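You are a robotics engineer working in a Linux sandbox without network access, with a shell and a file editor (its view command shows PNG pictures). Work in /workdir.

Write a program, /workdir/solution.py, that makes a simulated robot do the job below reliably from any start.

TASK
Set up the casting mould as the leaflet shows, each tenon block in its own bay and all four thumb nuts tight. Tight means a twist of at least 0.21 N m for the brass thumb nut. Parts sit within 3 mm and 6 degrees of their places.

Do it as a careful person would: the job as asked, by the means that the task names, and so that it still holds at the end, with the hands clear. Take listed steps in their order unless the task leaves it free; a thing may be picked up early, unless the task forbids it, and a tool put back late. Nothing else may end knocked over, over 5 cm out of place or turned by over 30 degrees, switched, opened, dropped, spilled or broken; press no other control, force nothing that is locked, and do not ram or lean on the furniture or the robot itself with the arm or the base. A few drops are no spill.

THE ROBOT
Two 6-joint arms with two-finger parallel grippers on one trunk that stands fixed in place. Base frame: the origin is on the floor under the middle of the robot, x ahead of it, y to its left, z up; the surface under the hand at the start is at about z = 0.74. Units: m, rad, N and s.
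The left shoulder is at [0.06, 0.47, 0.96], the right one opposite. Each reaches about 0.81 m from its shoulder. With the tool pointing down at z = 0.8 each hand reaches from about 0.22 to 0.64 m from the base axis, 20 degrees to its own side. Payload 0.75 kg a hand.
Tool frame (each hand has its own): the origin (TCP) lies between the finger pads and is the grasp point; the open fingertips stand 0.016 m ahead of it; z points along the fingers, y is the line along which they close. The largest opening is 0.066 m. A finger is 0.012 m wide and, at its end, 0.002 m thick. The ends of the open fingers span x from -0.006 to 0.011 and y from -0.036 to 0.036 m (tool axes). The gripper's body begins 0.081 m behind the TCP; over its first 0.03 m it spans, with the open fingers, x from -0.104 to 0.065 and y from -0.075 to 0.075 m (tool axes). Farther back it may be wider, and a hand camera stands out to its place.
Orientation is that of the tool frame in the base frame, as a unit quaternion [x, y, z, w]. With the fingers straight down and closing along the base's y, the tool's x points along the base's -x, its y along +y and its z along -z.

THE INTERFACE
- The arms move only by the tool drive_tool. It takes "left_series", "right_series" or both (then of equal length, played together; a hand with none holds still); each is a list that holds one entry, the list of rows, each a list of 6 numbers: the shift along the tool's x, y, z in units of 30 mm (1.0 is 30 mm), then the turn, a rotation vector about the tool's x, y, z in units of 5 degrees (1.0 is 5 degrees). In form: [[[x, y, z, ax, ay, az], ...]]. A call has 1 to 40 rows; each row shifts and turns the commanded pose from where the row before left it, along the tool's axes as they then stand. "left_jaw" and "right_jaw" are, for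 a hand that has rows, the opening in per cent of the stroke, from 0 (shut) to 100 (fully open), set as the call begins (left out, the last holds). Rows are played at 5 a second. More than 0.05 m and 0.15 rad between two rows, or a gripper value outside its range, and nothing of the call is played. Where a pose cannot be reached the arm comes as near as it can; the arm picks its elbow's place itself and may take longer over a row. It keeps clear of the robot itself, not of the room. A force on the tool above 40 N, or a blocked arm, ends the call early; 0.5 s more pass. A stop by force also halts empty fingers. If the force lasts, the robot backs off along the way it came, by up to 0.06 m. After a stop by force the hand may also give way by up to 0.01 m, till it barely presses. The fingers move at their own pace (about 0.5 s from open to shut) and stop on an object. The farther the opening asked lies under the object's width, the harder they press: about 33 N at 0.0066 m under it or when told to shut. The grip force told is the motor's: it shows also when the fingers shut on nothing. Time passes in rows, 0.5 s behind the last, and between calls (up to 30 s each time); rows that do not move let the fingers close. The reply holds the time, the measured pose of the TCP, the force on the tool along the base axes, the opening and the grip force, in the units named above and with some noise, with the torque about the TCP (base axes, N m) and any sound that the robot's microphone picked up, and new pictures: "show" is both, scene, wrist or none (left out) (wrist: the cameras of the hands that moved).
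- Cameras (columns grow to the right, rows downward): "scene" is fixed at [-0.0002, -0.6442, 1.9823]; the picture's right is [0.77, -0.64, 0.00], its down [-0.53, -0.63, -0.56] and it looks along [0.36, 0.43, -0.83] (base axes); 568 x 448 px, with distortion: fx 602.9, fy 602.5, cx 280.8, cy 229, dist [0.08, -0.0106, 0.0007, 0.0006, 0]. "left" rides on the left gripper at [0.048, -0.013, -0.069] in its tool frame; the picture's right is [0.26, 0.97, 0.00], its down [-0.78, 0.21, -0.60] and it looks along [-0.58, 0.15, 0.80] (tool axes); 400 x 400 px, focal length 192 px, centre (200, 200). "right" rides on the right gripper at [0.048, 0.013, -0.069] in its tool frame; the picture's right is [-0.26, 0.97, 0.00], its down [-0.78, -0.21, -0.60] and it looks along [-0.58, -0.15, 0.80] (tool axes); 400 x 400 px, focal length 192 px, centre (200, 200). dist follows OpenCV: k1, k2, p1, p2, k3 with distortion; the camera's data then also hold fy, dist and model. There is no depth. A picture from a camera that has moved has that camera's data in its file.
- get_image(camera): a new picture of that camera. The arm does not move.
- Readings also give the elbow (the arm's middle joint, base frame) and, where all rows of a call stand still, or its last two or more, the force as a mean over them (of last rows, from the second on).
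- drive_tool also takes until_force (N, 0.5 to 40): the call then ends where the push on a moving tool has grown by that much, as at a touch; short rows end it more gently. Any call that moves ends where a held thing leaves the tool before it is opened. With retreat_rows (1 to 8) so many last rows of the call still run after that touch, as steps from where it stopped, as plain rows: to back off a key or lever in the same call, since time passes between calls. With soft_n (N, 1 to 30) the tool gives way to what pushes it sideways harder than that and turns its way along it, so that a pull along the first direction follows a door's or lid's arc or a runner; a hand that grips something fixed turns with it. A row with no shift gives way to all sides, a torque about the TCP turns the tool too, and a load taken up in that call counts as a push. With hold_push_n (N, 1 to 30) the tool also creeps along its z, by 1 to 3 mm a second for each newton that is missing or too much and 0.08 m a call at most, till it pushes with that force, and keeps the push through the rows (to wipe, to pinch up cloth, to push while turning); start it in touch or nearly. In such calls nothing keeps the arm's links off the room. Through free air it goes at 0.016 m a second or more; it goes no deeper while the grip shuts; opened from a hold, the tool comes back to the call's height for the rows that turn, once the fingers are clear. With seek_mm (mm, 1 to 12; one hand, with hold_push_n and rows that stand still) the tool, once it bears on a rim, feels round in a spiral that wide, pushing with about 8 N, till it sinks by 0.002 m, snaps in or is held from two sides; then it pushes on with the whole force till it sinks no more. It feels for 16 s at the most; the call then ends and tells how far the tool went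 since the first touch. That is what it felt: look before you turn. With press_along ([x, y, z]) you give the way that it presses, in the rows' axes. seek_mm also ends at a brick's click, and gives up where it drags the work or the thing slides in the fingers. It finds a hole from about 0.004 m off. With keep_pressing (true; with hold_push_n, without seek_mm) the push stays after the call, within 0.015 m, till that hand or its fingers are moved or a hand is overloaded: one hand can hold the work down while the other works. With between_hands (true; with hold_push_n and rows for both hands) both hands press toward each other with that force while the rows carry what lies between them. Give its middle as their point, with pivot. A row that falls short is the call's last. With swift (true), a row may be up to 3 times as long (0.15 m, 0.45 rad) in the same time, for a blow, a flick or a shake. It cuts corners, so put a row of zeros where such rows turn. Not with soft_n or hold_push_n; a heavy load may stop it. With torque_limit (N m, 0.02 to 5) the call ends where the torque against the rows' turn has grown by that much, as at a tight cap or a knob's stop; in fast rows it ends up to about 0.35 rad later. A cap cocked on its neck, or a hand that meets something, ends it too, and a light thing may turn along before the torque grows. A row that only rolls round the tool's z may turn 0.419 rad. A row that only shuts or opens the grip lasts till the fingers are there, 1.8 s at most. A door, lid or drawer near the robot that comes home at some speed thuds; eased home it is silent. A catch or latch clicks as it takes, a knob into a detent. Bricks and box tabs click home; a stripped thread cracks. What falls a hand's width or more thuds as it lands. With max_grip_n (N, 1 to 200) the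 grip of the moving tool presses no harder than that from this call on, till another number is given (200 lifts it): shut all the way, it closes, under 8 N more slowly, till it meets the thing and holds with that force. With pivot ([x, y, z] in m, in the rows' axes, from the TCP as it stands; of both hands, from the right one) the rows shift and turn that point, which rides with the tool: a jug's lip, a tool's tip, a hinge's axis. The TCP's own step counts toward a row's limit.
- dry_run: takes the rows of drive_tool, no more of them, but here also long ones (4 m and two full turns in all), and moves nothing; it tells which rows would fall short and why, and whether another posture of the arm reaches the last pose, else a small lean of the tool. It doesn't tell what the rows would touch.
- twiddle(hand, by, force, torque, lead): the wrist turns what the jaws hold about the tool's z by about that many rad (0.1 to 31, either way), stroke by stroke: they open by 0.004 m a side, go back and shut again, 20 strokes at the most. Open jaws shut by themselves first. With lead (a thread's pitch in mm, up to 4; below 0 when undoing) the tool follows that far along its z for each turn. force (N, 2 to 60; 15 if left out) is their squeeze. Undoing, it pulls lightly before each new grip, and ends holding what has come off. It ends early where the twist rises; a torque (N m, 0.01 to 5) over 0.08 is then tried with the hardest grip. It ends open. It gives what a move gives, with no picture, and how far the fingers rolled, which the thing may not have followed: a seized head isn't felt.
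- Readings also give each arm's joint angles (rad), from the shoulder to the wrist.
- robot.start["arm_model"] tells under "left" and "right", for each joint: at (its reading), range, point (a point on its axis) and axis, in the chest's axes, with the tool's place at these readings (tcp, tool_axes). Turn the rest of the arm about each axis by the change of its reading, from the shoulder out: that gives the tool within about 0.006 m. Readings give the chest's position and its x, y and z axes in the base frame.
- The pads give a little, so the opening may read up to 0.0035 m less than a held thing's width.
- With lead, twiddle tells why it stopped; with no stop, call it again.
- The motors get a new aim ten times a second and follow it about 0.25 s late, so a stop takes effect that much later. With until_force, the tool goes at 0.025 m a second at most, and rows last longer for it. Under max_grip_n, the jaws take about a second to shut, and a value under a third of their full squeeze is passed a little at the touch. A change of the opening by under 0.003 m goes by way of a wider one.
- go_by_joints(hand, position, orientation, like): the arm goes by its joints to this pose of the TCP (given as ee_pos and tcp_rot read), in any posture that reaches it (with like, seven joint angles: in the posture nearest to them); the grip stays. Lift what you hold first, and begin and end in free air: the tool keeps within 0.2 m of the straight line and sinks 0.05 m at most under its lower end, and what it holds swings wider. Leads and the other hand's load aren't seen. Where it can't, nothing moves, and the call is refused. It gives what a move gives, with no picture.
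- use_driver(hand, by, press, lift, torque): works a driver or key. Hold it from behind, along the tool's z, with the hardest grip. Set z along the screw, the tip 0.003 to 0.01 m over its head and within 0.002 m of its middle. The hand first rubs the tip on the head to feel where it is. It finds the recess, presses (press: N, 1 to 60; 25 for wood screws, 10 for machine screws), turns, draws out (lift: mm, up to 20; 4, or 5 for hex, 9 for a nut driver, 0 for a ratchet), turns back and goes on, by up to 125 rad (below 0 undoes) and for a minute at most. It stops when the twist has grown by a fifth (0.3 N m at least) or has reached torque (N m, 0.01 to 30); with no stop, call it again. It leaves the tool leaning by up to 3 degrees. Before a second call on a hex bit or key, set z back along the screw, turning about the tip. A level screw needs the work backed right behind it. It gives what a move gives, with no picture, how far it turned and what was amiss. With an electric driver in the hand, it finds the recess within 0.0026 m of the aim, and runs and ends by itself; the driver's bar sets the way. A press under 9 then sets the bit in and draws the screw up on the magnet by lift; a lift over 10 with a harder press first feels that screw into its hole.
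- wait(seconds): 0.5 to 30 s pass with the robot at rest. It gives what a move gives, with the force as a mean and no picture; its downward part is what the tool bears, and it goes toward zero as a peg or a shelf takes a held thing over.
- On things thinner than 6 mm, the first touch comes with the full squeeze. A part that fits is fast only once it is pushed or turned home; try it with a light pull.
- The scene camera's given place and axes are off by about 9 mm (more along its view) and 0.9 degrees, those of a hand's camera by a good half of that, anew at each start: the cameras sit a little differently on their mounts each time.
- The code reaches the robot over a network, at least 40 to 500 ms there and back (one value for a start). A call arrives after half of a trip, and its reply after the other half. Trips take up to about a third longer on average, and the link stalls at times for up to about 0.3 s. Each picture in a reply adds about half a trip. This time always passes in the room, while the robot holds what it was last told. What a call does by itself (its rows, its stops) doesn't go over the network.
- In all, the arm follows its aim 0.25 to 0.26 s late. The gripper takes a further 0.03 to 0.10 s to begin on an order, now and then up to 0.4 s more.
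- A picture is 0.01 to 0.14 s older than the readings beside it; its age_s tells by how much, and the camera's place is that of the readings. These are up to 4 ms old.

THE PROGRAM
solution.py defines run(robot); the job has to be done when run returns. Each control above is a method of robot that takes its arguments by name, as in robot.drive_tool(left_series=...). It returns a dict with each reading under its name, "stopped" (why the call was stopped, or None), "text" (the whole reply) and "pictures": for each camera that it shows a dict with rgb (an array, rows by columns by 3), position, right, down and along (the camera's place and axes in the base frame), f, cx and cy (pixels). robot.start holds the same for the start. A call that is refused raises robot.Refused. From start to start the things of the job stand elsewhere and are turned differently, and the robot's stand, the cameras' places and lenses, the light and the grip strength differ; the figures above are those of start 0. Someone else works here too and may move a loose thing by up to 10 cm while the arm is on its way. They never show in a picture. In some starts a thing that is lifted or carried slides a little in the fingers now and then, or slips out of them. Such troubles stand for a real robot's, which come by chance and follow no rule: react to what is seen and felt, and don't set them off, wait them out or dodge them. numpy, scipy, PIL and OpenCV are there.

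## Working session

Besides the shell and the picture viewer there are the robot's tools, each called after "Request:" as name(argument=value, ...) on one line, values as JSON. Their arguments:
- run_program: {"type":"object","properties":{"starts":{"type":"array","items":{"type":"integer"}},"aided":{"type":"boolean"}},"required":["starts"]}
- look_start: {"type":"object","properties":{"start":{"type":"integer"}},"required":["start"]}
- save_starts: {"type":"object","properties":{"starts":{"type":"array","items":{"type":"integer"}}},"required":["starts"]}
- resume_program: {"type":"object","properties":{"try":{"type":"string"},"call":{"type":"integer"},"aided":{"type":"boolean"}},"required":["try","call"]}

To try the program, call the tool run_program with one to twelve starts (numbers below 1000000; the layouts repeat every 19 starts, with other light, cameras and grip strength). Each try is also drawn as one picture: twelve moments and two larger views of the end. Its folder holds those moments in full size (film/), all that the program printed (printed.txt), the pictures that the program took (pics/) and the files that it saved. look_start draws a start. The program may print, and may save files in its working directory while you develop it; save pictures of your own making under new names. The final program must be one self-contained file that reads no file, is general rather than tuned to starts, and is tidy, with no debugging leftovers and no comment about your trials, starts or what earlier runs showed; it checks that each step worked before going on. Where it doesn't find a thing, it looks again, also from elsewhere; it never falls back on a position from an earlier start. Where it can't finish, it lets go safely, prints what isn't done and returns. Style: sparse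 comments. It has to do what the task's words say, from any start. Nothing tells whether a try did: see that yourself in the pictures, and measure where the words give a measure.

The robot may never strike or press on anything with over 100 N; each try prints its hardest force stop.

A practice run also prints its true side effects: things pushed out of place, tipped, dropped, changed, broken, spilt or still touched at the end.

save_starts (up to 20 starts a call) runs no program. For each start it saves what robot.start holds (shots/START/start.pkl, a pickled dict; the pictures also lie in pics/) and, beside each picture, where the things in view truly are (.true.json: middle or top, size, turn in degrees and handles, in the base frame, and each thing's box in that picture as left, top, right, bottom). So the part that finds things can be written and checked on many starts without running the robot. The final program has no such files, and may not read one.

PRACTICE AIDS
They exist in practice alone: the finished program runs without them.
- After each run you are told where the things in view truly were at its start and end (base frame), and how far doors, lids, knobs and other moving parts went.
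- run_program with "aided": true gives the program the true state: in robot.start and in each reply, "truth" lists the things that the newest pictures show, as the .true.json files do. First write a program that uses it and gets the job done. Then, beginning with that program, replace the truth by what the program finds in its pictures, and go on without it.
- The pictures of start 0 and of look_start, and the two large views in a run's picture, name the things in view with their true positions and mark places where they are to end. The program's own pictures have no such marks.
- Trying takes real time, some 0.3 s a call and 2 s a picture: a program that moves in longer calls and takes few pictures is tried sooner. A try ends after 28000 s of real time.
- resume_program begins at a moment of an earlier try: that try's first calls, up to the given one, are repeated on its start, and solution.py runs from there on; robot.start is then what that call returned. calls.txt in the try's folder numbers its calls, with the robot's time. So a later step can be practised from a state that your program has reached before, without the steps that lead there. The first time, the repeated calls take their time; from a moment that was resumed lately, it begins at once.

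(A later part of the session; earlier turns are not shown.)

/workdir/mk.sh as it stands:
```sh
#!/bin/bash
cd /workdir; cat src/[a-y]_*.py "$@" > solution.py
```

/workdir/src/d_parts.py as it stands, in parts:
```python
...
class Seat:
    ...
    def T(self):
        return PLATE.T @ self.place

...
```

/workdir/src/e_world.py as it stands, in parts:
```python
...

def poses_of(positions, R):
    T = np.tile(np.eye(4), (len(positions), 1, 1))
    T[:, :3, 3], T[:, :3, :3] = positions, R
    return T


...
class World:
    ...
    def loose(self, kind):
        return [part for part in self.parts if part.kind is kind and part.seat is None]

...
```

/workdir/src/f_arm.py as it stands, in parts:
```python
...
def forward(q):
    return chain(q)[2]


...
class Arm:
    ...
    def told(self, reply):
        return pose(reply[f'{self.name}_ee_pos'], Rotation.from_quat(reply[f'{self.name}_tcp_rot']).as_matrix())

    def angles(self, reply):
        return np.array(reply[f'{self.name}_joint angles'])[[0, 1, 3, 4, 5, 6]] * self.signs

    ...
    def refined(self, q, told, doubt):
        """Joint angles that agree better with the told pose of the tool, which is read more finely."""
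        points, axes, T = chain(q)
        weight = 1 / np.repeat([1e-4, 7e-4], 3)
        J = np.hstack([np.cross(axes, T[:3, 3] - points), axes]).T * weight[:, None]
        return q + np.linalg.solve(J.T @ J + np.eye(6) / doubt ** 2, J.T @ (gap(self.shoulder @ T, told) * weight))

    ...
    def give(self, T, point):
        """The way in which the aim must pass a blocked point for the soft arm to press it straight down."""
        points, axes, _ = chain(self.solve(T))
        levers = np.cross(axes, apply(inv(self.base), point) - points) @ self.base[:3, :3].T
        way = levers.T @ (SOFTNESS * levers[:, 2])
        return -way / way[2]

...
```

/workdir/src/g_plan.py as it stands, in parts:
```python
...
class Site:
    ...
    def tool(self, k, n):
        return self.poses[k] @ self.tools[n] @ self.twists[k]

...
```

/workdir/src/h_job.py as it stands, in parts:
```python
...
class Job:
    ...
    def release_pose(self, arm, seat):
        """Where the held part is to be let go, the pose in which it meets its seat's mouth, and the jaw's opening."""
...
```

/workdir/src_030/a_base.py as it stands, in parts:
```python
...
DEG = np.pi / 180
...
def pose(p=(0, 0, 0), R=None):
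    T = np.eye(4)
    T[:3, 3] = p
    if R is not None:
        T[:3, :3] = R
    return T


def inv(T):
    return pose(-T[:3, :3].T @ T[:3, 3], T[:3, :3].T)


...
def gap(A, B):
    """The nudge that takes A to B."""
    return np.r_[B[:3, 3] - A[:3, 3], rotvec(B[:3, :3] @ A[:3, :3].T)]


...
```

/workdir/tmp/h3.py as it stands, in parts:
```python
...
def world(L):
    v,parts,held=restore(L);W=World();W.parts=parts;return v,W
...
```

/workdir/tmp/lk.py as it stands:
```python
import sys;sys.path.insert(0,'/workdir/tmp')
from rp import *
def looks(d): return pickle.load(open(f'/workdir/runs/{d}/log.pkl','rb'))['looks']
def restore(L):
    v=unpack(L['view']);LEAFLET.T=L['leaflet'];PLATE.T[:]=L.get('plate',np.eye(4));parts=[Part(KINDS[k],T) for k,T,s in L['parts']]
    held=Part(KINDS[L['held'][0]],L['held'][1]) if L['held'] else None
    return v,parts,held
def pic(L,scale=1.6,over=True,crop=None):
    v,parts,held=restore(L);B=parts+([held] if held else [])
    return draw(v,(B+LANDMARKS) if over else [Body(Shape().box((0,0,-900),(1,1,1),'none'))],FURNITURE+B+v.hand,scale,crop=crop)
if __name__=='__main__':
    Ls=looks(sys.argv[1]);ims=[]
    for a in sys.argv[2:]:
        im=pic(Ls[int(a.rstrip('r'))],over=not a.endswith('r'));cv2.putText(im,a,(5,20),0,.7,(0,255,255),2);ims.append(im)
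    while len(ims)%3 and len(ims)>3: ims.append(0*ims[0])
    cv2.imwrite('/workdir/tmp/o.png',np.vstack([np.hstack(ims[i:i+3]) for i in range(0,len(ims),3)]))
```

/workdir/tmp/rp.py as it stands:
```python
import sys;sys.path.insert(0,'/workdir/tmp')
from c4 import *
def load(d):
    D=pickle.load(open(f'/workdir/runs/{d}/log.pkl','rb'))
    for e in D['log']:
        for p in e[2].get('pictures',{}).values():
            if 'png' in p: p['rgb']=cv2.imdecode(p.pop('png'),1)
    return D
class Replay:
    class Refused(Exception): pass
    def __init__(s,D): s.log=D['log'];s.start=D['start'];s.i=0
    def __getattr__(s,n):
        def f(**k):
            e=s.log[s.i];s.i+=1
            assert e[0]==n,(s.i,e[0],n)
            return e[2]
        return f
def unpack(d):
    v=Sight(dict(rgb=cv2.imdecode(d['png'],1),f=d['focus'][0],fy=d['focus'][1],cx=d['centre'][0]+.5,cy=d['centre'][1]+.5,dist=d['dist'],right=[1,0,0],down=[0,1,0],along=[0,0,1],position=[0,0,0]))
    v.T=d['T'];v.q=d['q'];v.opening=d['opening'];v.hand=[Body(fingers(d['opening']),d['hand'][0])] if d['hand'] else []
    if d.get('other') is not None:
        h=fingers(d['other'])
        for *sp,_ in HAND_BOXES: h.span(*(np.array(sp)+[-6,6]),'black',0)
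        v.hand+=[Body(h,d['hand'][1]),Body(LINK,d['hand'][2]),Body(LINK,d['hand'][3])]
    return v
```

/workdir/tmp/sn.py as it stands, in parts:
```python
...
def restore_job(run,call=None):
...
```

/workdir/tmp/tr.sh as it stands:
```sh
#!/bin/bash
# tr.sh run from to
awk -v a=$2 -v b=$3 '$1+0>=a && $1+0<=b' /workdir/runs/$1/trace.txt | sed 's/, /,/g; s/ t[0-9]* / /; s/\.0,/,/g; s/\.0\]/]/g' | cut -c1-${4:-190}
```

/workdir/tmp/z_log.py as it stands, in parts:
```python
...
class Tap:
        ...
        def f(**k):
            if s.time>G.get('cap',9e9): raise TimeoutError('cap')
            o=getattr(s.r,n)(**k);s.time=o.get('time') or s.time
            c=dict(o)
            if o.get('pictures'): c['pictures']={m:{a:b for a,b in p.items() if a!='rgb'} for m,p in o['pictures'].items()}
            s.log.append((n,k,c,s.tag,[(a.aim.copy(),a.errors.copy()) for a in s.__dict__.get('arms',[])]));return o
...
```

```bash
cd /workdir; tmp/tr.sh 030_start32 325 470 170 | head -110
```

```text
326  look#87 cam [0.55,0.54] dr [0.3,0.3] pl [-0.1,-0.1,-0.2] held[0.65,0.65,0.65][0.7,0.71,0.71] [-0.1,0,0.1][0,0.1,0] at [-2.6,35.4,111.4] w23.4
327  land [1.1]
328   peck 0 [0.5,-0.5,0.6][-0.5,-1.2,-0.1]
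330  look#89 cam [0.59,0.55] dr [0.2,0.4] pl [-0.1,-0.1,-0.2] held[0.64,0.64,0.64][0.69,0.69,0.69] [-0.5,-0,0.3][0,-0.9,-0.1] at [-0.7,38.1,105.6] w23.4
330   sunk [1,1.2,-0.4,-0.1]
333  look#91 cam [0.53,0.54] dr [0.3,0.3] pl [-0.1,-0.1,-0.2] held[0.65,0.65,0.65][0.7,0.7,0.7] [0.2,-0,-0.1][0,0.2,0] at [-3.3,35.6,111.1] w23.4
334  land [1.1]
335   peck 1 [0.4,-0.1,0.4][-0.5,-1,-0.1]
337  look#93 cam [0.58,0.54] dr [0.2,0.4] pl [-0.1,-0.2,-0.2] held[0.63,0.63,0.63][0.69,0.69,0.68] [-0.4,0.1,0.3][-0.1,-0.8,0] at [-0.4,38.2,105.6] w23.4
337   sunk [1,1.2,-0.3,-0.1]
340  look#95 cam [0.53,0.54] dr [0.2,0.2] pl [-0.1,-0.2,-0.2] held[0.65,0.65,0.66][0.7,0.71,0.71] [-0,0,0][0.1,0.1,0] at [-2.2,35.5,111.7] w23.4
342  land [1.3,0.6]
343   peck 2 [1.3,-0.6,0.4][-0.6,-1,-0]
345  look#97 cam [0.55,0.54] dr [0.1,0.3] pl [-0.1,-0.3,-0.2] held[0.64,0.64,0.64][0.69,0.69,0.69] [-0.3,0.1,0.2][-0.1,-0.7,0.1] at [0.5,37.7,105.5] w23.4
345   sunk [1.2,1.5,-0.4,-0.2]
348  look#99 cam [0.51,0.54] dr [0.3,0.3] pl [-0.2,-0.3,-0.2] held[0.64,0.65,0.65][0.69,0.7,0.7] [-0.1,0,0.1][-0,0,-0] at [-1.1,34.6,111.2] w23.4
350  land [1.5,0.5]
351   peck 3 [1.5,-0.1,0.4][-0.3,-1,-0.4]
353  look#101 cam [0.56,0.55] dr [0.1,0.4] pl [-0.1,-0.1,-0.2] held[0.63,0.64,0.64][0.68,0.69,0.69] [-0.3,-0,0.2][0,-0.6,-0] at [0.2,38.6,105.3] w23.4
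353   sunk [1.5,1.6,-0.3,-0.2]
356  look#103 cam [0.56,0.55] dr [0.2,0.3] pl [-0.2,-0.1,-0.2] held[0.64,0.64,0.64][0.69,0.69,0.69] [-0,-0,0.1][-0,0,-0.1] at [-0.7,36.6,112.2] w23.4
358  land [1.5,0.7]
359   peck 0 [1.3,0.2,0.4][-0.3,-1,0]
361  look#105 cam [0.56,0.53] dr [0.1,0.4] pl [-0.2,-0.1,-0.2] held[0.63,0.64,0.64][0.68,0.69,0.69] [-0.4,0,0.3][0,-0.6,0.1] at [0.5,38.9,105.4] w23.4
361   sunk [1.4,1.5,-0.3,-0.2]
364  look#107 cam [0.53,0.54] dr [0.1,0.3] pl [-0.2,-0.2,-0.2] held[0.63,0.63,0.64][0.68,0.68,0.68] [0.1,-0,-0][-0.1,0,-0.1] at [-0.2,36.4,112.2] w23.4
365  land [0.6]
366   peck 1 [1.4,-0.4,0.2][-0.4,-0.9,-0.2]
368  look#109 cam [0.53,0.54] dr [0.2,0.3] pl [-0.2,-0.2,-0.2] held[0.63,0.63,0.63][0.67,0.68,0.68] [-0.1,-0,0.2][0.1,-0.5,0] at [0.5,38.1,105.6] w23.4
368   sunk [1.2,1.4,-0.5,-0.3]
371  look#111 cam [0.52,0.54] dr [0.1,0.3] pl [-0.2,-0.2,-0.2] held[0.63,0.64,0.64][0.68,0.69,0.69] [-0,0,-0.1][-0.1,0.1,-0.1] at [-0.5,35.9,112.7] w23.4
373  land [1.4,0.7]
374   peck 2 [1.9,-0.1,0.4][-0.6,-1.1,-0.1]
376  look#113 cam [0.53,0.54] dr [0.3,0.3] pl [-0.1,-0,-0.2] held[0.62,0.63,0.64][0.67,0.67,0.69] [-0.4,0.1,0.3][0,-0.6,0.1] at [1.1,38.5,105.4] w23.4
376   sunk [1.4,1.7,-0.6,-0.3]
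379  look#115 cam [0.54,0.55] dr [0.3,0.2] pl [-0.1,-0.1,-0.2] held[0.63,0.63,0.63][0.68,0.68,0.68] [0.1,0,0][-0.1,0,-0.1] at [1.6,36.6,114] w23.4
380  land [1]
381   peck 3 [2.2,-0.9,0.2][-0.6,-1.2,-0.1]
383  look#117 cam [0.5,0.54] dr [0.2,0.3] pl [-0.1,-0.1,-0.2] held[0.61,0.62,0.62][0.66,0.67,0.66] [-0.3,-0,0.2][0.1,-0.7,0.1] at [1.2,37.8,105.6] w23.4
383   sunk [1.5,1.7,-0.8,-0.6]
386  look#119 cam [0.52,0.54] dr [0.3,0.2] pl [-0.1,-0.1,-0.2] held[0.63,0.63,0.63][0.67,0.68,0.68] [0.2,0,0.1][-0,0,0] at [0.5,36.2,111.7] w23.4
387  land [0.8]
388   peck 0 [1.9,-0.2,0][-0.2,-1,0.1]
390  look#121 cam [0.5,0.54] dr [0.2,0.3] pl [-0,-0.1,-0.2] held[0.62,0.62,0.62][0.66,0.67,0.67] [-0.3,-0.1,0.2][0,-0.5,-0] at [1,38.3,105.5] w23.4
390   sunk [1.4,1.5,-0.5,-0.4]
393  look#123 cam [0.51,0.55] dr [0.3,0.2] pl [-0.1,-0.1,-0.2] held[0.62,0.64,0.64][0.67,0.68,0.68] [-0,0,-0.3][-0,0.4,-0] at [0.5,36.2,111.3] w23.4
395  land [2,1]
396   peck 1 [2.1,-1.1,0.5][-0.4,-1,-0.1]
398  look#125 cam [0.49,0.55] dr [0.2,0.3] pl [-0,-0.1,-0.2] held[0.6,0.62,0.62][0.65,0.66,0.66] [-0.2,0,0.2][-0.1,-0.4,0.1] at [1.4,37.4,105.6] w23.4
398   sunk [1.4,1.5,-0.7,-0.5]
401  look#127 cam [0.5,0.54] dr [0.3,0.2] pl [-0,-0.1,-0.2] held[0.62,0.63,0.63][0.67,0.68,0.68] [0.1,-0,-0][0,0.1,-0] at [0.7,34.8,112.2] w23.4
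401 TROUBLE the clamp bar does not go in
401 recover
403  look#129 cam [0.55] dr [0.3] pl [-0,-0.1,-0.2] held[0.53,0.65,0.64][0.56,0.69,0.68] [-1,0.1,0.9][-0.3,-0.8,-0.3] at [-0.2,31.8,129.9] w23.4
403 put down
406  look#130 cam [0.54] dr [0.3] pl [0.3,0.3,-0.3] held[0.39,0.39,0.39][0.39,0.39,0.39] [0.7,-0.2,-0.4][0,0.2,-0.1] at [-188,-44.9,102.4] w23.4
408  land [2.8,0.6]
414  look#131 cam [0.59] dr [0] pl [-0.3,0.7,-0.1]
417  look#132 cam [0.48] dr [0.2] pl [-0.2,0.4,-0.1]
417 SNAP clamp bar at (0,42) mm on the plate
417 plan clamp bar [-193,-18,-6] tilt0 left c0.1 lean10 [0,0,1] direct
419  look#133 cam [0.47] dr [0.3] pl [0.4,0.5,-0.2]
419  confirm True fit0.48 [0.3,-0.3,0.3][-0,-0,0]
423  land [3.2,1.3,0.8]
427  look#134 cam [0.39] dr [0.3] pl [0.4,0.5,-0.2] held[0.66,0.66,0.66][0.75,0.75,0.74] [0.1,-1.6,1][-0.3,-0.2,-0.6] at [-194.8,-18.1,34.4] w23.5
427  taken [-0.2,-1.6,-0.2][-0.3,-0.4,-0.6]
427 insert clamp bar at (0,42) mm on the plate
429  watch 2 [-24,-164,292]
431  look#135 cam [0.58,0.53] dr [0.6,0.3] pl [-0.1,0.1,-0.2] held[0.38,0.38,0.4][0.39,0.38,0.4] [-0.2,-0.1,-1.5][-0.1,-0,0] at [-2,43,127.4] w23.5
431   sunk [-21.4,-21.2,-21.6,-21.4]
434  land [4.2,1.8,1.4]
435   peck 1 [-0.1,3.5,-4.4][0,-0.6,-0.3]
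437  look#137 cam [0,0.53] dr [0.1,0.2] pl [-0,0.1,-0.2] held[0.37,0.36,0.38][0.37,0.37,0.38] [-0,0,0.3][0,-2.3,0.3] at [0.4,45.6,100.4] w23.5
437   sunk [0,0,11.1,11]
440  look#139 cam [0.54,0.52] dr [0.1,0.2] pl [-0.1,0.1,-0.2] held[0.42,0.42,0.42][0.42,0.42,0.42] [0,-0,-0.1][-0.1,-0.1,0] at [1.6,48.4,119] w23.5
441  land [1.2]
442   peck 2 [0.1,2.2,-5.4][-0.3,-0.8,0.1]
444  look#141 cam [0,0.54] dr [0.1,0.2] pl [-0.1,0.2,-0.1] held[0.35,0.36,0.36][0.36,0.37,0.37] [0,0,-0][0,-3.7,0.1] at [-0.3,45.1,97.6] w23.5
444   sunk [0.2,0.1,16.7,16.6]
447  look#143 cam [0.36,0.5] dr [0.1,0.3] pl [-0.1,0.3,-0.2] held[0.2,0.38,0.39][0.2,0.4,0.4] [0.2,-0,-0.2][0.1,-9,-0.2] at [1.9,42.2,90.3] w23.5
450  look#145 cam [0.45,0.52] dr [0.2,0.3] pl [-0,0.2,-0.2] held[0.41,0.41,0.41][0.42,0.42,0.42] [0,-0.1,-0.3][-0.2,0.1,-0.1] at [2.4,41.8,131.7] w23.6
451  land [0.8]
452   peck 3 [-0.6,1.2,-8.1][-0.2,-0.5,-0]
454  look#147 cam [0.61,0.54] dr [0.2,0.2] pl [-0.1,0.1,-0.2] held[0.39,0.39,0.39][0.42,0.42,0.42] [-0.1,0,0][0,-4.4,0.2] at [-0.4,43.6,97.1] w23.6
454   sunk [-0.3,-0.4,18.1,18]
457  look#149 cam [0.42,0.5] dr [0.2,0.2] pl [0,-0,-0.1] held[0.21,0.4,0.41][0.23,0.42,0.44] [0.8,-0.1,-0.4][-0.1,-9.3,0.2] at [1.6,41.6,89] w23.6
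460  look#151 cam [0.39,0.54] dr [0.6,0.2] pl [-0,-0.2,-0.1] held[0.37,0.37,0.38][0.39,0.39,0.4] [0.1,-0,-0.3][-0.2,-0.1,-0.1] at [2.5,43.4,134.5] w23.5
462  watch 2 [-35,-192,253]
464  look#153 cam [0.57,0.51] dr [0.4,0.2] pl [-0.1,0.2,-0.1] held[0.49,0.49,0.49][0.54,0.54,0.54] [-0.1,0.1,0.2][0.6,0.6,0.1] at [-3.7,39.6,123.3] w23.5
464   sunk [-15.9,-16.4,-18.3,-18.7]
467  land [2.6,1.6,1.8]
468   peck 1 [-0.1,1.8,-4.1][-0.7,-0.5,0]
470  look#155 cam [0.58,0.54] dr [0.4,0.4] pl [-0.1,0,-0.2] held[0.5,0.5,0.49][0.54,0.54,0.53] [-0.2,0,-0.1][-0.1,-3.1,0] at [-1.4,40.8,101.6] w23.5
470   sunk [-0.5,-0.1,9,9.3]
```

```bash
cd /workdir; cat tmp/tru.py; cat tmp/lk3.py | head -40; cat tmp/sn.py
```

```text
import pickle,sys
L=pickle.load(open(f'/workdir/runs/{sys.argv[1]}/log.pkl','rb'))['log'];last=None
for i in range(int(sys.argv[2]),int(sys.argv[3])):
    n,k,c=L[i][:3]
    T=[(t['centre'],t['yaw'],t['tilt']) for t in c.get('truth',[]) if sys.argv[4] in t['name']]
    x=[l for l in c['text'].split('\n') if not l.startswith(('left','right','time','chest'))] if n!='get_image' else []
    if T!=last or x: print(i+1,n[:5],T,x)
    last=T
from lk import *
ims=[]
for a in sys.argv[1:]:
    run,n=a.split(':');im=pic(looks(run)[int(n.rstrip('r'))],1.3,over=not n.endswith('r'));cv2.putText(im,a[-9:],(5,20),0,.7,(0,255,255),2);ims.append(im)
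while len(ims)%3 and len(ims)>3: ims.append(0*ims[0])
cv2.imwrite('/workdir/tmp/o.png',np.vstack([np.hstack(ims[i:i+3]) for i in range(0,len(ims),3)]))
import sys;sys.path.insert(0,'/workdir/tmp')
from rp import *
def restore_job(run,call=None):
    S=pickle.load(open(f'/workdir/runs/{run}/snaps.pkl','rb'));S=pickle.loads(S[call or max(S)])
    class R: start={**S['start'],'pictures':S['cams']}
    job=Job(R);PLATE.T[:]=S.get('plate',np.eye(4));LEAFLET.T,ROOM.T=S['leaflet'],S['room']
    def up(d):
        p=Part(KINDS[d['kind']],d['T']);p.__dict__.update({k:v for k,v in d.items() if k!='kind'});return p
    job.world.parts=P=[up(d) for d in S['parts']]
    for s,(d,k) in zip(job.seats,S['seats']):
        if k is not None: s.place=d['place'];s.part=P[k];P[k].seat=s
    for a,d in zip(job.arms,S['arms']): a.__dict__.update(d);a.held=d['held'] and up(d['held'])
    return job
```

```bash
cd /workdir; tmp/tr.sh 030_start32 285 326 190 | head -50; cd tmp; python tru.py 030_start32 290 345 bar | cut -c1-200; diff ../src/h_job.py ../src_030/h_job.py | grep -n -i "mouth\|sway" | head
```

```text
288  look#71 cam [0.65,0.45] dr [0.9,0.3] pl [0.1,-0.5,-0.3]
288  SEATED bay wall at (-69,0) mm on the plate [0.77,0.46][0.83,0.49] 
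288 SNAP clamp bar at (0,42) mm on the plate
288 plan clamp bar [15,-149,16] tilt0 left c3.7 lean41 [-45,0,1] direct
291  look#73 cam [0.41] dr [0.2] pl [0.1,-0.5,-0.3]
291  confirm True fit0.48 [-0.2,0.6,-0][0,-0,-0.1]
296  land [3.5,2.6,1.2,1.2]
300  look#74 cam [0.17] dr [0] pl [0.1,-0.5,-0.3] held[0.64,0.64,0.64][0.71,0.71,0.71] [-1.3,-1.8,-0.1][0.2,-0.6,-0.5] at [9.2,-149.1,47.2] w23.4
300  taken [-1.1,1.9,-0.6][-6.8,-0.7,-0.5]
300 insert clamp bar at (0,42) mm on the plate
302  watch 2 [-22,-134,265]
304  look#75 cam [0.58,0.52] dr [0.4,0.2] pl [-0.2,0,-0.2] held[0.63,0.63,0.63][0.69,0.69,0.69] [1.4,-0.3,-0.8][0.5,0.3,0.3] at [-1.1,40.7,124.1] w23.4
304   sunk [-18.7,-18.9,-17.3,-17.6]
306  land [1.9,0.5]
307   peck 1 [0.8,-0,0.8][-0.5,-1.1,-0.3]
309  look#77 cam [0.62,0.54] dr [0.3,0.2] pl [-0.1,-0,-0.2] held[0.63,0.63,0.63][0.69,0.69,0.69] [-0.3,-0,0.4][0,-0.8,-0.1] at [-0.5,38.8,105.8] w23.4
309   sunk [0.6,0.9,-0.5,-0.2]
312  look#79 cam [0.59,0.54] dr [0.2,0.2] pl [-0.2,-0,-0.2] held[0.65,0.65,0.65][0.7,0.7,0.7] [-0.1,0,0.1][-0,-0,-0] at [-1.7,36.9,111.8] w23.4
313  land [1]
314   peck 2 [0.9,-0.6,0.6][-0.6,-1.2,-0.3]
316  look#81 cam [0.63,0.54] dr [0.4,0.2] pl [-0.1,-0.1,-0.2] held[0.63,0.63,0.63][0.68,0.68,0.68] [-0.4,-0.1,0.3][0,-0.9,-0.1] at [-0.4,37.8,105.8] w23.4
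316   sunk [0.8,1,-0.5,-0.3]
319  look#83 cam [0.52,0.54] dr [0.2,0.2] pl [-0.1,-0,-0.2] held[0.63,0.63,0.63][0.69,0.69,0.69] [-0,0,0.1][0,0.2,-0] at [-2.6,35.7,110.5] w23.4
320  land [0.9]
321   peck 3 [0.4,-0.6,0.6][-0.5,-0.9,-0.5]
323  look#85 cam [0.62,0.54] dr [0.2,0.4] pl [-0.1,0,-0.2] held[0.63,0.63,0.63][0.68,0.69,0.69] [-0.1,-0,0.1][-0.1,-0.6,0] at [-1,38,105.8] w23.4
323   sunk [0.7,1,-0.6,-0.3]
326  look#87 cam [0.55,0.54] dr [0.3,0.3] pl [-0.1,-0.1,-0.2] held[0.65,0.65,0.65][0.7,0.71,0.71] [-0.1,0,0.1][0,0.1,0] at [-2.6,35.4,111.4] w23.4
291 get_i [([0.51, -0.077, 0.768], -90.0, 0), ([0.51, -0.133, 0.768], -90.0, 0)] []
298 drive [([0.51, -0.083, 0.769], -95.0, 5), ([0.51, -0.133, 0.768], -90.0, 0)] []
299 drive [([0.505, -0.077, 0.801], -94.0, 4), ([0.51, -0.133, 0.768], -90.0, 0)] []
301 drive [([0.494, 0.112, 0.875], -90.0, 1), ([0.51, -0.133, 0.768], -90.0, 0)] []
302 drive [([0.494, 0.113, 0.876], -90.0, 1), ([0.51, -0.133, 0.768], -90.0, 0)] []
305 drive [([0.493, 0.109, 0.859], -90.0, 0), ([0.51, -0.133, 0.768], -90.0, 0)] []
306 drive [([0.495, 0.109, 0.86], -90.0, 0), ([0.51, -0.133, 0.768], -90.0, 0)] []
307 drive [([0.495, 0.111, 0.858], -90.0, 1), ([0.51, -0.133, 0.768], -90.0, 0)] []
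310 drive [([0.493, 0.109, 0.864], -90.0, 0), ([0.51, -0.133, 0.768], -90.0, 0)] []
312 get_i [([0.493, 0.108, 0.864], -90.0, 0), ([0.51, -0.133, 0.768], -90.0, 0)] []
313 drive [([0.495, 0.11, 0.86], -90.0, 0), ([0.51, -0.133, 0.768], -90.0, 0)] []
314 drive [([0.495, 0.11, 0.858], -90.0, 1), ([0.51, -0.133, 0.768], -90.0, 0)] []
317 drive [([0.493, 0.107, 0.863], -90.0, 0), ([0.51, -0.133, 0.768], -90.0, 0)] []
320 drive [([0.494, 0.109, 0.86], -90.0, 1), ([0.51, -0.133, 0.768], -90.0, 0)] []
321 drive [([0.494, 0.11, 0.858], -91.0, 1), ([0.51, -0.133, 0.768], -90.0, 0)] []
324 drive [([0.492, 0.107, 0.864], -91.0, 0), ([0.51, -0.133, 0.768], -90.0, 0)] []
327 drive [([0.494, 0.109, 0.861], -90.0, 0), ([0.51, -0.133, 0.768], -90.0, 0)] []
328 drive [([0.494, 0.11, 0.858], -90.0, 1), ([0.51, -0.133, 0.768], -90.0, 0)] []
331 drive [([0.492, 0.107, 0.863], -90.0, 0), ([0.51, -0.133, 0.768], -90.0, 0)] []
333 get_i [([0.492, 0.107, 0.864], -90.0, 0), ([0.51, -0.133, 0.768], -90.0, 0)] []
334 drive [([0.494, 0.11, 0.86], -90.0, 0), ([0.51, -0.133, 0.768], -90.0, 0)] []
335 drive [([0.495, 0.11, 0.858], -90.0, 1), ([0.51, -0.133, 0.768], -90.0, 0)] []
338 drive [([0.493, 0.107, 0.863], -90.0, 0), ([0.51, -0.133, 0.768], -90.0, 0)] []
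339 get_i [([0.493, 0.107, 0.864], -90.0, 0), ([0.51, -0.133, 0.768], -90.0, 0)] []
341 drive [([0.494, 0.109, 0.861], -90.0, 0), ([0.51, -0.133, 0.768], -90.0, 0)] []
343 drive [([0.495, 0.11, 0.858], -90.0, 1), ([0.51, -0.133, 0.768], -90.0, 0)] []
```

```bash
cd /workdir; ./mk.sh; cd tmp; export OPENBLAS_NUM_THREADS=1; sed -n '/^def gap/,/^$/p;/^def shifted/,/^$/p;/^def nudged/,/^$/p' ../src/a_base.py; python - <<'E'
from sn import *
run='030_start32'
job=restore_job(run,288)
D=pickle.load(open(f'/workdir/runs/{run}/log.pkl','rb'));L=D['log']
lk=D['looks'][79];arm=job.arms[0];print(lk['arm'],lk['call'])
seat=job.steps[3][0]
part=job.world.loose(BAR)[0];job.world.parts.remove(part);arm.held=part;arm.grip=lk['grip'];arm.width=24
arm.q=lk['view']['q'];arm.errors=L[lk['call']][4][0][1]
print(seat.T[:3,3]*1e3,(arm.tool()@arm.grip)[:3,3]*1e3)
g,m,o=job.release_pose(arm,seat);print(g[:3,3]*1e3,m[:3,3]*1e3)
print(arm.give(m@inv(arm.grip),m[:3,3]))
for n in range(312,322):
    nm,k,r,_,A=L[n-1];arm.errors=A[0][1]
    if nm=='drive_tool': print(n,((arm.tool(arm.angles(r))@arm.grip)[:3,3]*1e3).round(1),((arm.tool(A[0][0])@arm.grip)[:3,3]*1e3).round(1),r['left_wrist_force'],arm.angles(r))
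    else: print(n,nm,(A[0][1]*1e3).round(1))
E
```

```text
def nudged(T, d):
    """T shifted by d[:3] and turned about its own origin by d[3:], both along the outer axes."""
    return pose(T[:3, 3] + d[:3], rot(d[3:]) @ T[:3, :3])

def shifted(T, d):
    return pose(T[:3, 3] + d, T[:3, :3])

def gap(A, B):
    """The nudge that takes A to B."""
    return np.r_[B[:3, 3] - A[:3, 3], rotvec(B[:3, :3] @ A[:3, :3].T)]

left 312
[ 0.281 41.529 70.   ] [ -1.056  36.039 111.637]
[ 0.281 41.529 70.   ] [  0.281  41.529 106.   ]
[-0.256  0.359 -1.   ]
312 get_image [-17.2   1.2   1.9  80.9  11.3 -66.8 -13.4  15.9   2.1   5.5   0.8  -2.9  -4.7   4.5  -1.4  -2.2   0.5  -4.1]
313 [  1.2  40.5 109. ] [  4.5  30.9 137.5] [1.7, -1.9, 3.9] [-0.937  0.478  1.735  0.887  0.691  1.56 ]
314 [  1.6  40.1 107.7] [  2.4  36.7 113.6] [-0.9, -1.4, 11.7] [-0.939  0.478  1.759  0.951  0.667  1.492]
315 get_image [-17.2   1.2   1.9  80.9  11.3 -66.8 -13.4  15.9   2.1   5.5   0.8  -2.9  -4.7   4.5  -1.4  -2.2   0.5  -4.1]
316 get_image [-17.2   1.1   1.5  80.9  11.7 -66.8 -13.4  15.8   2.    5.6   0.8  -2.9  -4.7   4.5  -1.4  -2.2   0.5  -4.1]
317 [ -1.2  38.1 112.1] [  0.9  41.6 100.5] [1.8, -1.2, -10.1] [-0.948  0.473  1.744  0.916  0.693  1.531]
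318 get_image [-17.2   1.1   1.5  80.9  11.7 -66.8 -13.4  15.8   2.    5.6   0.8  -2.9  -4.7   4.5  -1.4  -2.2   0.5  -4.1]
319 get_image [-17.2   1.1   1.8  80.9  11.5 -66.8 -13.4  15.9   2.1   5.5   0.8  -2.9  -4.7   4.5  -1.4  -2.2   0.5  -4.1]
320 [  0.7  39.6 109.8] [  4.7  30.1 138.1] [0.6, 0.5, 2.6] [-0.941  0.476  1.745  0.915  0.684  1.529]
321 [  1.   40.2 107.9] [  2.3  36.6 114.2] [-5.9, 4.4, 10.4] [-0.941  0.476  1.768  0.97   0.663  1.477]
```

```bash
cd /workdir/tmp; export OPENBLAS_NUM_THREADS=1; python - <<'E'
from sn import *
run='030_start32'
job=restore_job(run,288)
D=pickle.load(open(f'/workdir/runs/{run}/log.pkl','rb'));L=D['log']
arm=job.arms[0]
np.set_printoptions(precision=4,suppress=True,linewidth=200)
for k in range(75,84):
    lk=D['looks'][k]
    if lk['arm']!='left': continue
    n=lk['call'];arm.errors=L[n][4][0][1]
    r=[l for l in L[:n] if l[0]=='drive_tool' and 'left_series' in l[1]][-1][2]
    qa=arm.angles(r);qr=arm.refined(qa,arm.told(r),8e-4)
    print(k,n,qa,qr-qa,lk['view']['q']-qr,(lk['held'][1][:3,3]*1e3).round(1),((arm.tool(qr)@lk['grip'])[:3,3]*1e3).round(1),((arm.tool(lk['view']['q'])@lk['grip'])[:3,3]*1e3).round(1),r['left_ee_pos'])
E
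```

```text
75 304 [-0.932  0.445  1.717  0.812  0.726  1.649] [ 0.0004  0.0016  0.0005 -0.0005 -0.0006  0.0004] [-0.0056  0.0039 -0.0069 -0.0013  0.0035 -0.0026] [ -1.1  40.7 124.1] [  0.5  43.1 123.8] [ -0.5  40.1 124. ] [0.4384, 0.1219, 0.8784]
77 309 [-0.934  0.476  1.752  0.915  0.668  1.525] [ 0.0005  0.0015  0.0009  0.0002 -0.0002  0.    ] [-0.0063  0.0063 -0.0085 -0.0026  0.0044 -0.0017] [ -0.5  38.8 105.8] [  1.4  41.5 106.2] [  0.3  38.1 105.5] [0.4396, 0.1218, 0.86]
79 312 [-0.941  0.469  1.737  0.885  0.695  1.56 ] [ 0.0003  0.0017 -0.0004 -0.     -0.0013 -0.0007] [-0.006   0.0067 -0.0097 -0.0025  0.0047 -0.0017] [ -1.7  36.9 111.8] [ -0.2  39.5 112.1] [ -1.1  36.  111.6] [0.4379, 0.1193, 0.8661]
81 316 [-0.939  0.478  1.759  0.951  0.667  1.492] [ 0.0006  0.0018  0.0009  0.0005 -0.0011  0.    ] [-0.006   0.0062 -0.0086 -0.0034  0.0043 -0.0013] [ -0.4  37.8 105.8] [  1.5  40.6 106. ] [  0.4  37.3 105.3] [0.4398, 0.1215, 0.8594]
83 319 [-0.948  0.473  1.744  0.916  0.693  1.531] [ 0.0002  0.0007 -0.0003 -0.0001 -0.001  -0.0001] [-0.0055  0.0068 -0.0092 -0.0021  0.004  -0.0019] [ -2.6  35.7 110.5] [ -1.2  38.  111.1] [ -2.   34.7 110.4] [0.4369, 0.1184, 0.8649]
```

```bash
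cd /workdir/tmp; export OPENBLAS_NUM_THREADS=1; python - <<'E'
from sn import *
np.set_printoptions(precision=2,suppress=True,linewidth=200)
def camT(p): return pose(p['position'],np.column_stack([p['right'],p['down'],p['along']]))
def told(r,n): return pose(r[f'{n}_ee_pos'], Rotation.from_quat(r[f'{n}_tcp_rot']).as_matrix())
for s in range(32,44):
    D=pickle.load(open(f'/workdir/runs/030_start{s}/log.pkl','rb'));L=D['log'];st=D['start']
    if s==32: print([ (k,v) for k,v in [l for l in L if l[0]=='get_image'][3][2].items() if k!='pictures'], [l for l in L if l[0]=='get_image'][3][2]['pictures'])
    for n in ('left','right'):
        M0=inv(told(st,n))@camT(st['pictures'][n]);G=[];last=st
        for nm,k,r,*_ in L:
            if f'{n}_ee_pos' in r: last=r
            if nm=='get_image' and k['camera']==n:
                M=inv(told(last,n))@camT(r['pictures'][n]);G.append(gap(M0,M)*np.repeat([1e3,1/DEG],3))
        G=np.array(G);print(s,n,len(G),np.median(G,0),G.std(0),np.percentile(np.abs(G-np.median(G,0)),95,axis=0))
E
```

```text
[('stopped', None), ('text', 'taken'), ('taken', ''), ('truth', [{'name': 'red tenon block', 'centre': [0.713, -0.224, 0.756], 'size': [0.045, 0.032, 0.032], 'yaw': -160.0, 'tilt': 0, 'foot_top_z': [0.74, 0.772]}, {'name': 'green tenon block', 'centre': [0.54, -0.23, 0.768], 'size': [0.045, 0.032, 0.032], 'yaw': 176.0, 'tilt': 0, 'foot_top_z': [0.752, 0.784]}, {'name': 'blue tenon block', 'centre': [0.318, -0.261, 0.756], 'size': [0.045, 0.032, 0.032], 'yaw': -46.0, 'tilt': 0, 'foot_top_z': [0.74, 0.772]}, {'name': 'yellow end wall', 'centre': [0.581, 0.327, 0.775], 'size': [0.166, 0.016, 0.046], 'yaw': -90.0, 'tilt': 0, 'foot_top_z': [0.752, 0.798]}, {'name': 'yellow end wall', 'centre': [0.628, 0.327, 0.775], 'size': [0.166, 0.016, 0.046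], 'yaw': -90.0, 'tilt': 0, 'foot_top_z': [0.752, 0.798]}, {'name': 'white bay wall', 'centre': [0.397, 0.327, 0.773], 'size': [0.161, 0.01, 0.042], 'yaw': -90.0, 'tilt': 0, 'foot_top_z': [0.752, 0.794]}, {'name': 'white bay wall', 'centre': [0.442, 0.327, 0.773], 'size': [0.161, 0.01, 0.042], 'yaw': -90.0, 'tilt': 0, 'foot_top_z': [0.752, 0.794]}, {'name': 'white bay wall', 'centre': [0.487, 0.327, 0.773], 'size': [0.161, 0.01, 0.042], 'yaw': -90.0, 'tilt': 0, 'foot_top_z': [0.752, 0.794]}, {'name': 'white bay wall', 'centre': [0.532, 0.327, 0.773], 'size': [0.161, 0.01, 0.042], 'yaw': -90.0, 'tilt': 0, 'foot_top_z': [0.752, 0.794]}, {'name': 'aluminium clamp bar', 'centre': [0.51, -0.077, 0.768], 'size': [0.024, 0.22, 0.012], 'yaw': -90.0, 'tilt': 0, 'foot_top_z': [0.762, 0.774]}, {'name': 'aluminium clamp bar', 'centre': [0.51, -0.133, 0.768], 'size': [0.024, 0.22, 0.012], 'yaw': -90.0, 'tilt': 0, 'foot_top_z': [0.762, 0.774]}, {'name': 'thick red washer', 'centre': [0.614, -0.297, 0.756], 'size': [0.022, 0.022, 0.009], 'yaw': 99.0, 'tilt': 0, 'foot_top_z': [0.752, 0.761]}, {'name': 'thick red washer', 'centre': [0.53, -0.35, 0.744], 'size': [0.022, 0.022, 0.009], 'yaw': 48.0, 'tilt': 0, 'foot_top_z': [0.74, 0.749]}, {'name': 'thick red washer', 'centre': [0.356, -0.026, 0.744], 'size': [0.022, 0.022, 0.009], 'yaw': -29.0, 'tilt': 0, 'foot_top_z': [0.74, 0.749]}, {'name': 'brass thumb nut', 'centre': [0.338, -0.091, 0.748], 'size': [0.03, 0.03, 0.016], 'yaw': 36.0, 'tilt': 0, 'foot_top_z': [0.74, 0.756]}, {'name': 'brass thumb nut', 'centre': [0.444, -0.216, 0.76], 'size': [0.03, 0.03, 0.016], 'yaw': 149.0, 'tilt': 0, 'foot_top_z': [0.752, 0.768]}])] {'left': {'position': array([0.49, 0.4 , 0.98]), 'right': array([-0.15,  0.98, -0.09]), 'down': array([0.54, 0.16, 0.83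]), 'along': array([ 0.83,  0.08, -0.56]), 'f': 191.6, 'cx': 200.0, 'cy': 200.0, 'age_s': 0.028}}
32 left 299 [-0.74  0.43  0.26  0.06 -0.    0.01] [0.89 1.26 0.44 0.09 0.06 0.06] [1.63 3.09 0.89 0.19 0.12 0.13]
32 right 158 [ 0.58 -0.19  0.28  0.08 -0.05 -0.01] [0.29 0.27 0.19 0.05 0.05 0.05] [0.6  0.5  0.38 0.11 0.09 0.09]
33 left 160 [ 0.77  0.36 -0.2  -0.02  0.09  0.11] [0.75 0.74 0.45 0.07 0.1  0.05] [1.46 1.74 0.78 0.15 0.18 0.1 ]
33 right 127 [-0.31  0.2   0.03  0.06 -0.02 -0.01] [0.25 0.24 0.22 0.1  0.07 0.06] [0.47 0.53 0.42 0.17 0.12 0.11]
34 left 143 [-0.01  1.38  0.52 -0.1   0.01  0.05] [0.87 1.18 0.49 0.1  0.11 0.08] [1.63 1.82 0.96 0.18 0.23 0.17]
34 right 102 [ 0.41 -0.3   0.35  0.04  0.09 -0.08] [0.25 0.28 0.2  0.06 0.09 0.06] [0.54 0.51 0.42 0.13 0.18 0.12]
35 left 226 [ 1.36 -0.23  0.    0.02 -0.05  0.1 ] [0.93 0.61 0.45 0.12 0.07 0.07] [1.62 1.22 0.89 0.23 0.15 0.13]
35 right 216 [-0.41  0.39  0.    0.06 -0.14  0.01] [0.31 0.23 0.3  0.1  0.09 0.09] [0.6  0.47 0.54 0.21 0.19 0.16]
36 left 11 [-0.1  -1.01 -0.26  0.07 -0.03  0.04] [0.25 0.64 0.2  0.04 0.04 0.04] [0.46 1.2  0.44 0.06 0.06 0.07]
36 right 16 [ 0.27  0.1   0.19 -0.09 -0.02 -0.01] [0.17 0.24 0.22 0.05 0.05 0.05] [0.33 0.46 0.41 0.08 0.1  0.09]
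37 left 201 [-0.87 -0.29 -0.06 -0.06 -0.18  0.03] [0.76 0.76 0.54 0.1  0.09 0.07] [1.28 1.92 0.97 0.2  0.16 0.13]
37 right 163 [ 0.33  0.19  0.05 -0.19 -0.02 -0.  ] [0.33 0.22 0.2  0.11 0.06 0.07] [0.66 0.44 0.38 0.24 0.13 0.14]
38 left 157 [-0.98 -0.52 -0.38  0.05  0.05  0.04] [1.03 0.88 0.53 0.07 0.07 0.08] [2.01 2.2  1.05 0.13 0.13 0.14]
38 right 172 [ 0.36  0.09 -0.28 -0.    0.02 -0.09] [0.28 0.29 0.2  0.07 0.06 0.06] [0.48 0.61 0.43 0.16 0.12 0.11]
39 left 180 [ 0.76  0.02 -0.4  -0.08 -0.1  -0.03] [0.88 0.6  0.44 0.08 0.08 0.08] [1.5  1.6  0.87 0.15 0.14 0.12]
39 right 198 [-0.51  0.18 -0.11 -0.09 -0.    0.  ] [0.35 0.28 0.28 0.11 0.08 0.07] [0.71 0.57 0.62 0.21 0.16 0.15]
40 left 67 [-0.49  1.01  0.08  0.08 -0.04  0.01] [0.62 0.67 0.4  0.07 0.08 0.06] [1.56 1.21 0.86 0.13 0.15 0.1 ]
40 right 54 [ 0.12 -0.55  0.12 -0.08 -0.08  0.01] [0.24 0.26 0.22 0.07 0.07 0.06] [0.44 0.54 0.42 0.11 0.14 0.09]
41 left 157 [ 0.91 -0.22  0.11  0.15 -0.09 -0.05] [0.73 0.5  0.43 0.1  0.07 0.06] [1.28 1.3  0.85 0.21 0.15 0.12]
41 right 170 [-0.36 -0.16 -0.1   0.04 -0.1  -0.04] [0.32 0.24 0.23 0.07 0.09 0.07] [0.67 0.51 0.42 0.14 0.17 0.13]
42 left 216 [-0.57  0.48  0.42 -0.01  0.06  0.05] [0.54 0.64 0.38 0.09 0.07 0.07] [1.11 1.55 0.71 0.16 0.14 0.14]
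42 right 162 [ 0.13 -0.62 -0.05 -0.09  0.02 -0.08] [0.28 0.26 0.26 0.08 0.08 0.05] [0.57 0.51 0.55 0.17 0.15 0.1 ]
43 left 130 [ 0.23 -1.28 -0.06  0.04  0.04 -0.01] [0.91 1.02 0.48 0.06 0.06 0.05] [2.32 1.47 1.07 0.11 0.1  0.09]
43 right 56 [-0.03  0.38 -0.01  0.02 -0.1  -0.04] [0.24 0.24 0.19 0.06 0.05 0.04] [0.47 0.41 0.34 0.11 0.11 0.08]
```

```bash
cd /workdir/tmp; export OPENBLAS_NUM_THREADS=1; python - <<'E'
from sn import *
np.set_printoptions(precision=2,suppress=True,linewidth=200)
def camT(p): return pose(p['position'],np.column_stack([p['right'],p['down'],p['along']]))
def told(r,n): return pose(r[f'{n}_ee_pos'], Rotation.from_quat(r[f'{n}_tcp_rot']).as_matrix())
for s in (32,33,34,35,38,43):
    D=pickle.load(open(f'/workdir/runs/030_start{s}/log.pkl','rb'));L=D['log'];st=D['start']
    for n in ('left','right'):
        A=[];B=[];last=st;Q=[];TT=[];CC=[]
        sg=np.array([-1, 1, 1, -1, 1, -1]) if n == 'left' else np.ones(6)
        for nm,k,r,*_ in L:
            if f'{n}_ee_pos' in r: last=r
            if nm=='get_image' and k['camera']==n:
                T=told(last,n);C=camT(r['pictures'][n]);A.append(np.hstack([T[:3,:3],np.eye(3)]));B.append(C[:3,3]-T[:3,3]);Q.append(np.array(last[f'{n}_joint angles'])[[0,1,3,4,5,6]]*sg);TT.append(T);CC.append(C)
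        x=np.linalg.lstsq(np.vstack(A),np.hstack(B),rcond=None)[0];res=(np.vstack(A)@x-np.hstack(B)).reshape(-1,3)*1e3
        print(s,n,'cam-told',x*1e3,res.std(0))
        F=np.array([forward(q) for q in Q]);TT=np.array(TT);CC=np.array(CC)
        for name,X in (('told-fk',TT),('cam-fk',CC)):
            A=np.vstack([np.hstack([f[:3,:3],np.eye(3)]) for f in F]);B=(X[:,:3,3]-F[:,:3,3]).ravel();x=np.linalg.lstsq(A,B,rcond=None)[0]
            print('     ',name,x*1e3,((A@x-B).reshape(-1,3)*1e3).std(0))
E
```

```text
32 left cam-told [ 47.76 -12.64 -69.16  -0.52  -1.64   0.09] [0.22 0.21 0.31]
      told-fk [ -0.1   -0.04   0.09  59.75 470.24 960.33] [0.28 0.32 0.43]
      cam-fk [ 47.7  -12.72 -69.03  59.22 468.59 960.41] [0.3  0.32 0.49]
32 right cam-told [ 47.77  12.62 -69.36   0.4   -0.01   0.22] [0.2  0.17 0.17]
      told-fk [  -0.01    0.08    0.14   59.81 -470.3   960.41] [0.35 0.29 0.43]
      cam-fk [  47.8    12.74  -69.19   60.21 -470.31  960.62] [0.32 0.3  0.36]
33 left cam-told [ 47.77 -12.65 -69.35   1.08   0.54  -0.06] [0.14 0.16 0.2 ]
      told-fk [ -0.04  -0.06   0.25  59.73 470.24 960.48] [0.28 0.33 0.43]
      cam-fk [ 47.76 -12.76 -69.09  60.82 470.78 960.4 ] [0.28 0.29 0.42]
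33 right cam-told [ 47.8   12.64 -69.25  -0.18   0.21   0.29] [0.19 0.18 0.22]
      told-fk [  -0.07   -0.04    0.13   59.66 -470.16  960.38] [0.32 0.3  0.4 ]
      cam-fk [  47.8    12.65  -69.05   59.48 -469.96  960.71] [0.28 0.27 0.36]
34 left cam-told [ 47.77 -12.67 -69.39   0.76  -1.49  -0.09] [0.18 0.2  0.29]
      told-fk [ -0.05  -0.01   0.07  59.73 470.2  960.29] [0.28 0.36 0.42]
      cam-fk [ 47.75 -12.73 -69.29  60.5  468.71 960.19] [0.26 0.32 0.47]
34 right cam-told [ 47.76  12.62 -69.47   0.31   0.28   0.09] [0.15 0.17 0.19]
      told-fk [  -0.17   -0.02   -0.01   59.66 -470.21  960.18] [0.32 0.31 0.41]
      cam-fk [  47.65   12.64  -69.38   59.96 -469.95  960.32] [0.31 0.27 0.38]
35 left cam-told [ 47.8  -12.69 -69.18   0.73   1.24   0.12] [0.22 0.21 0.31]
      told-fk [ -0.09  -0.07   0.11  59.78 470.34 960.33] [0.28 0.31 0.43]
      cam-fk [ 47.75 -12.8  -69.05  60.51 471.58 960.43] [0.31 0.29 0.48]
35 right cam-told [ 47.79  12.63 -69.25  -0.34   0.11   0.34] [0.2  0.2  0.31]
      told-fk [  -0.12   -0.03   -0.     59.74 -470.2   960.23] [0.32 0.35 0.42]
      cam-fk [  47.72   12.65  -69.18   59.41 -470.1   960.59] [0.31 0.33 0.46]
38 left cam-told [ 47.8  -12.7  -69.28  -1.67  -0.4   -0.01] [0.19 0.2  0.25]
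      told-fk [ -0.13  -0.08   0.16  59.73 470.27 960.33] [0.3  0.34 0.36]
      cam-fk [ 47.71 -12.8  -69.09  58.06 469.86 960.32] [0.27 0.33 0.38]
38 right cam-told [ 47.79  12.63 -69.33   0.19  -0.34   0.25] [0.18 0.18 0.19]
      told-fk [  -0.07   -0.01    0.12   59.79 -470.21  960.38] [0.33 0.3  0.44]
      cam-fk [  47.76   12.65  -69.18   59.97 -470.55  960.63] [0.31 0.28 0.43]
43 left cam-told [ 47.78 -12.68 -69.37  -1.03   1.28  -0.09] [0.19 0.19 0.28]
      told-fk [ -0.01   0.01   0.19  59.75 470.18 960.4 ] [0.28 0.33 0.36]
      cam-fk [ 47.82 -12.7  -69.15  58.71 471.47 960.29] [0.26 0.32 0.44]
43 right cam-told [ 47.73  12.71 -69.46  -0.14  -0.31   0.11] [0.2  0.19 0.17]
      told-fk [  -0.08   -0.1     0.07   59.73 -470.18  960.39] [0.3  0.28 0.45]
      cam-fk [  47.72   12.67  -69.35   59.6  -470.49  960.49] [0.27 0.24 0.41]
```

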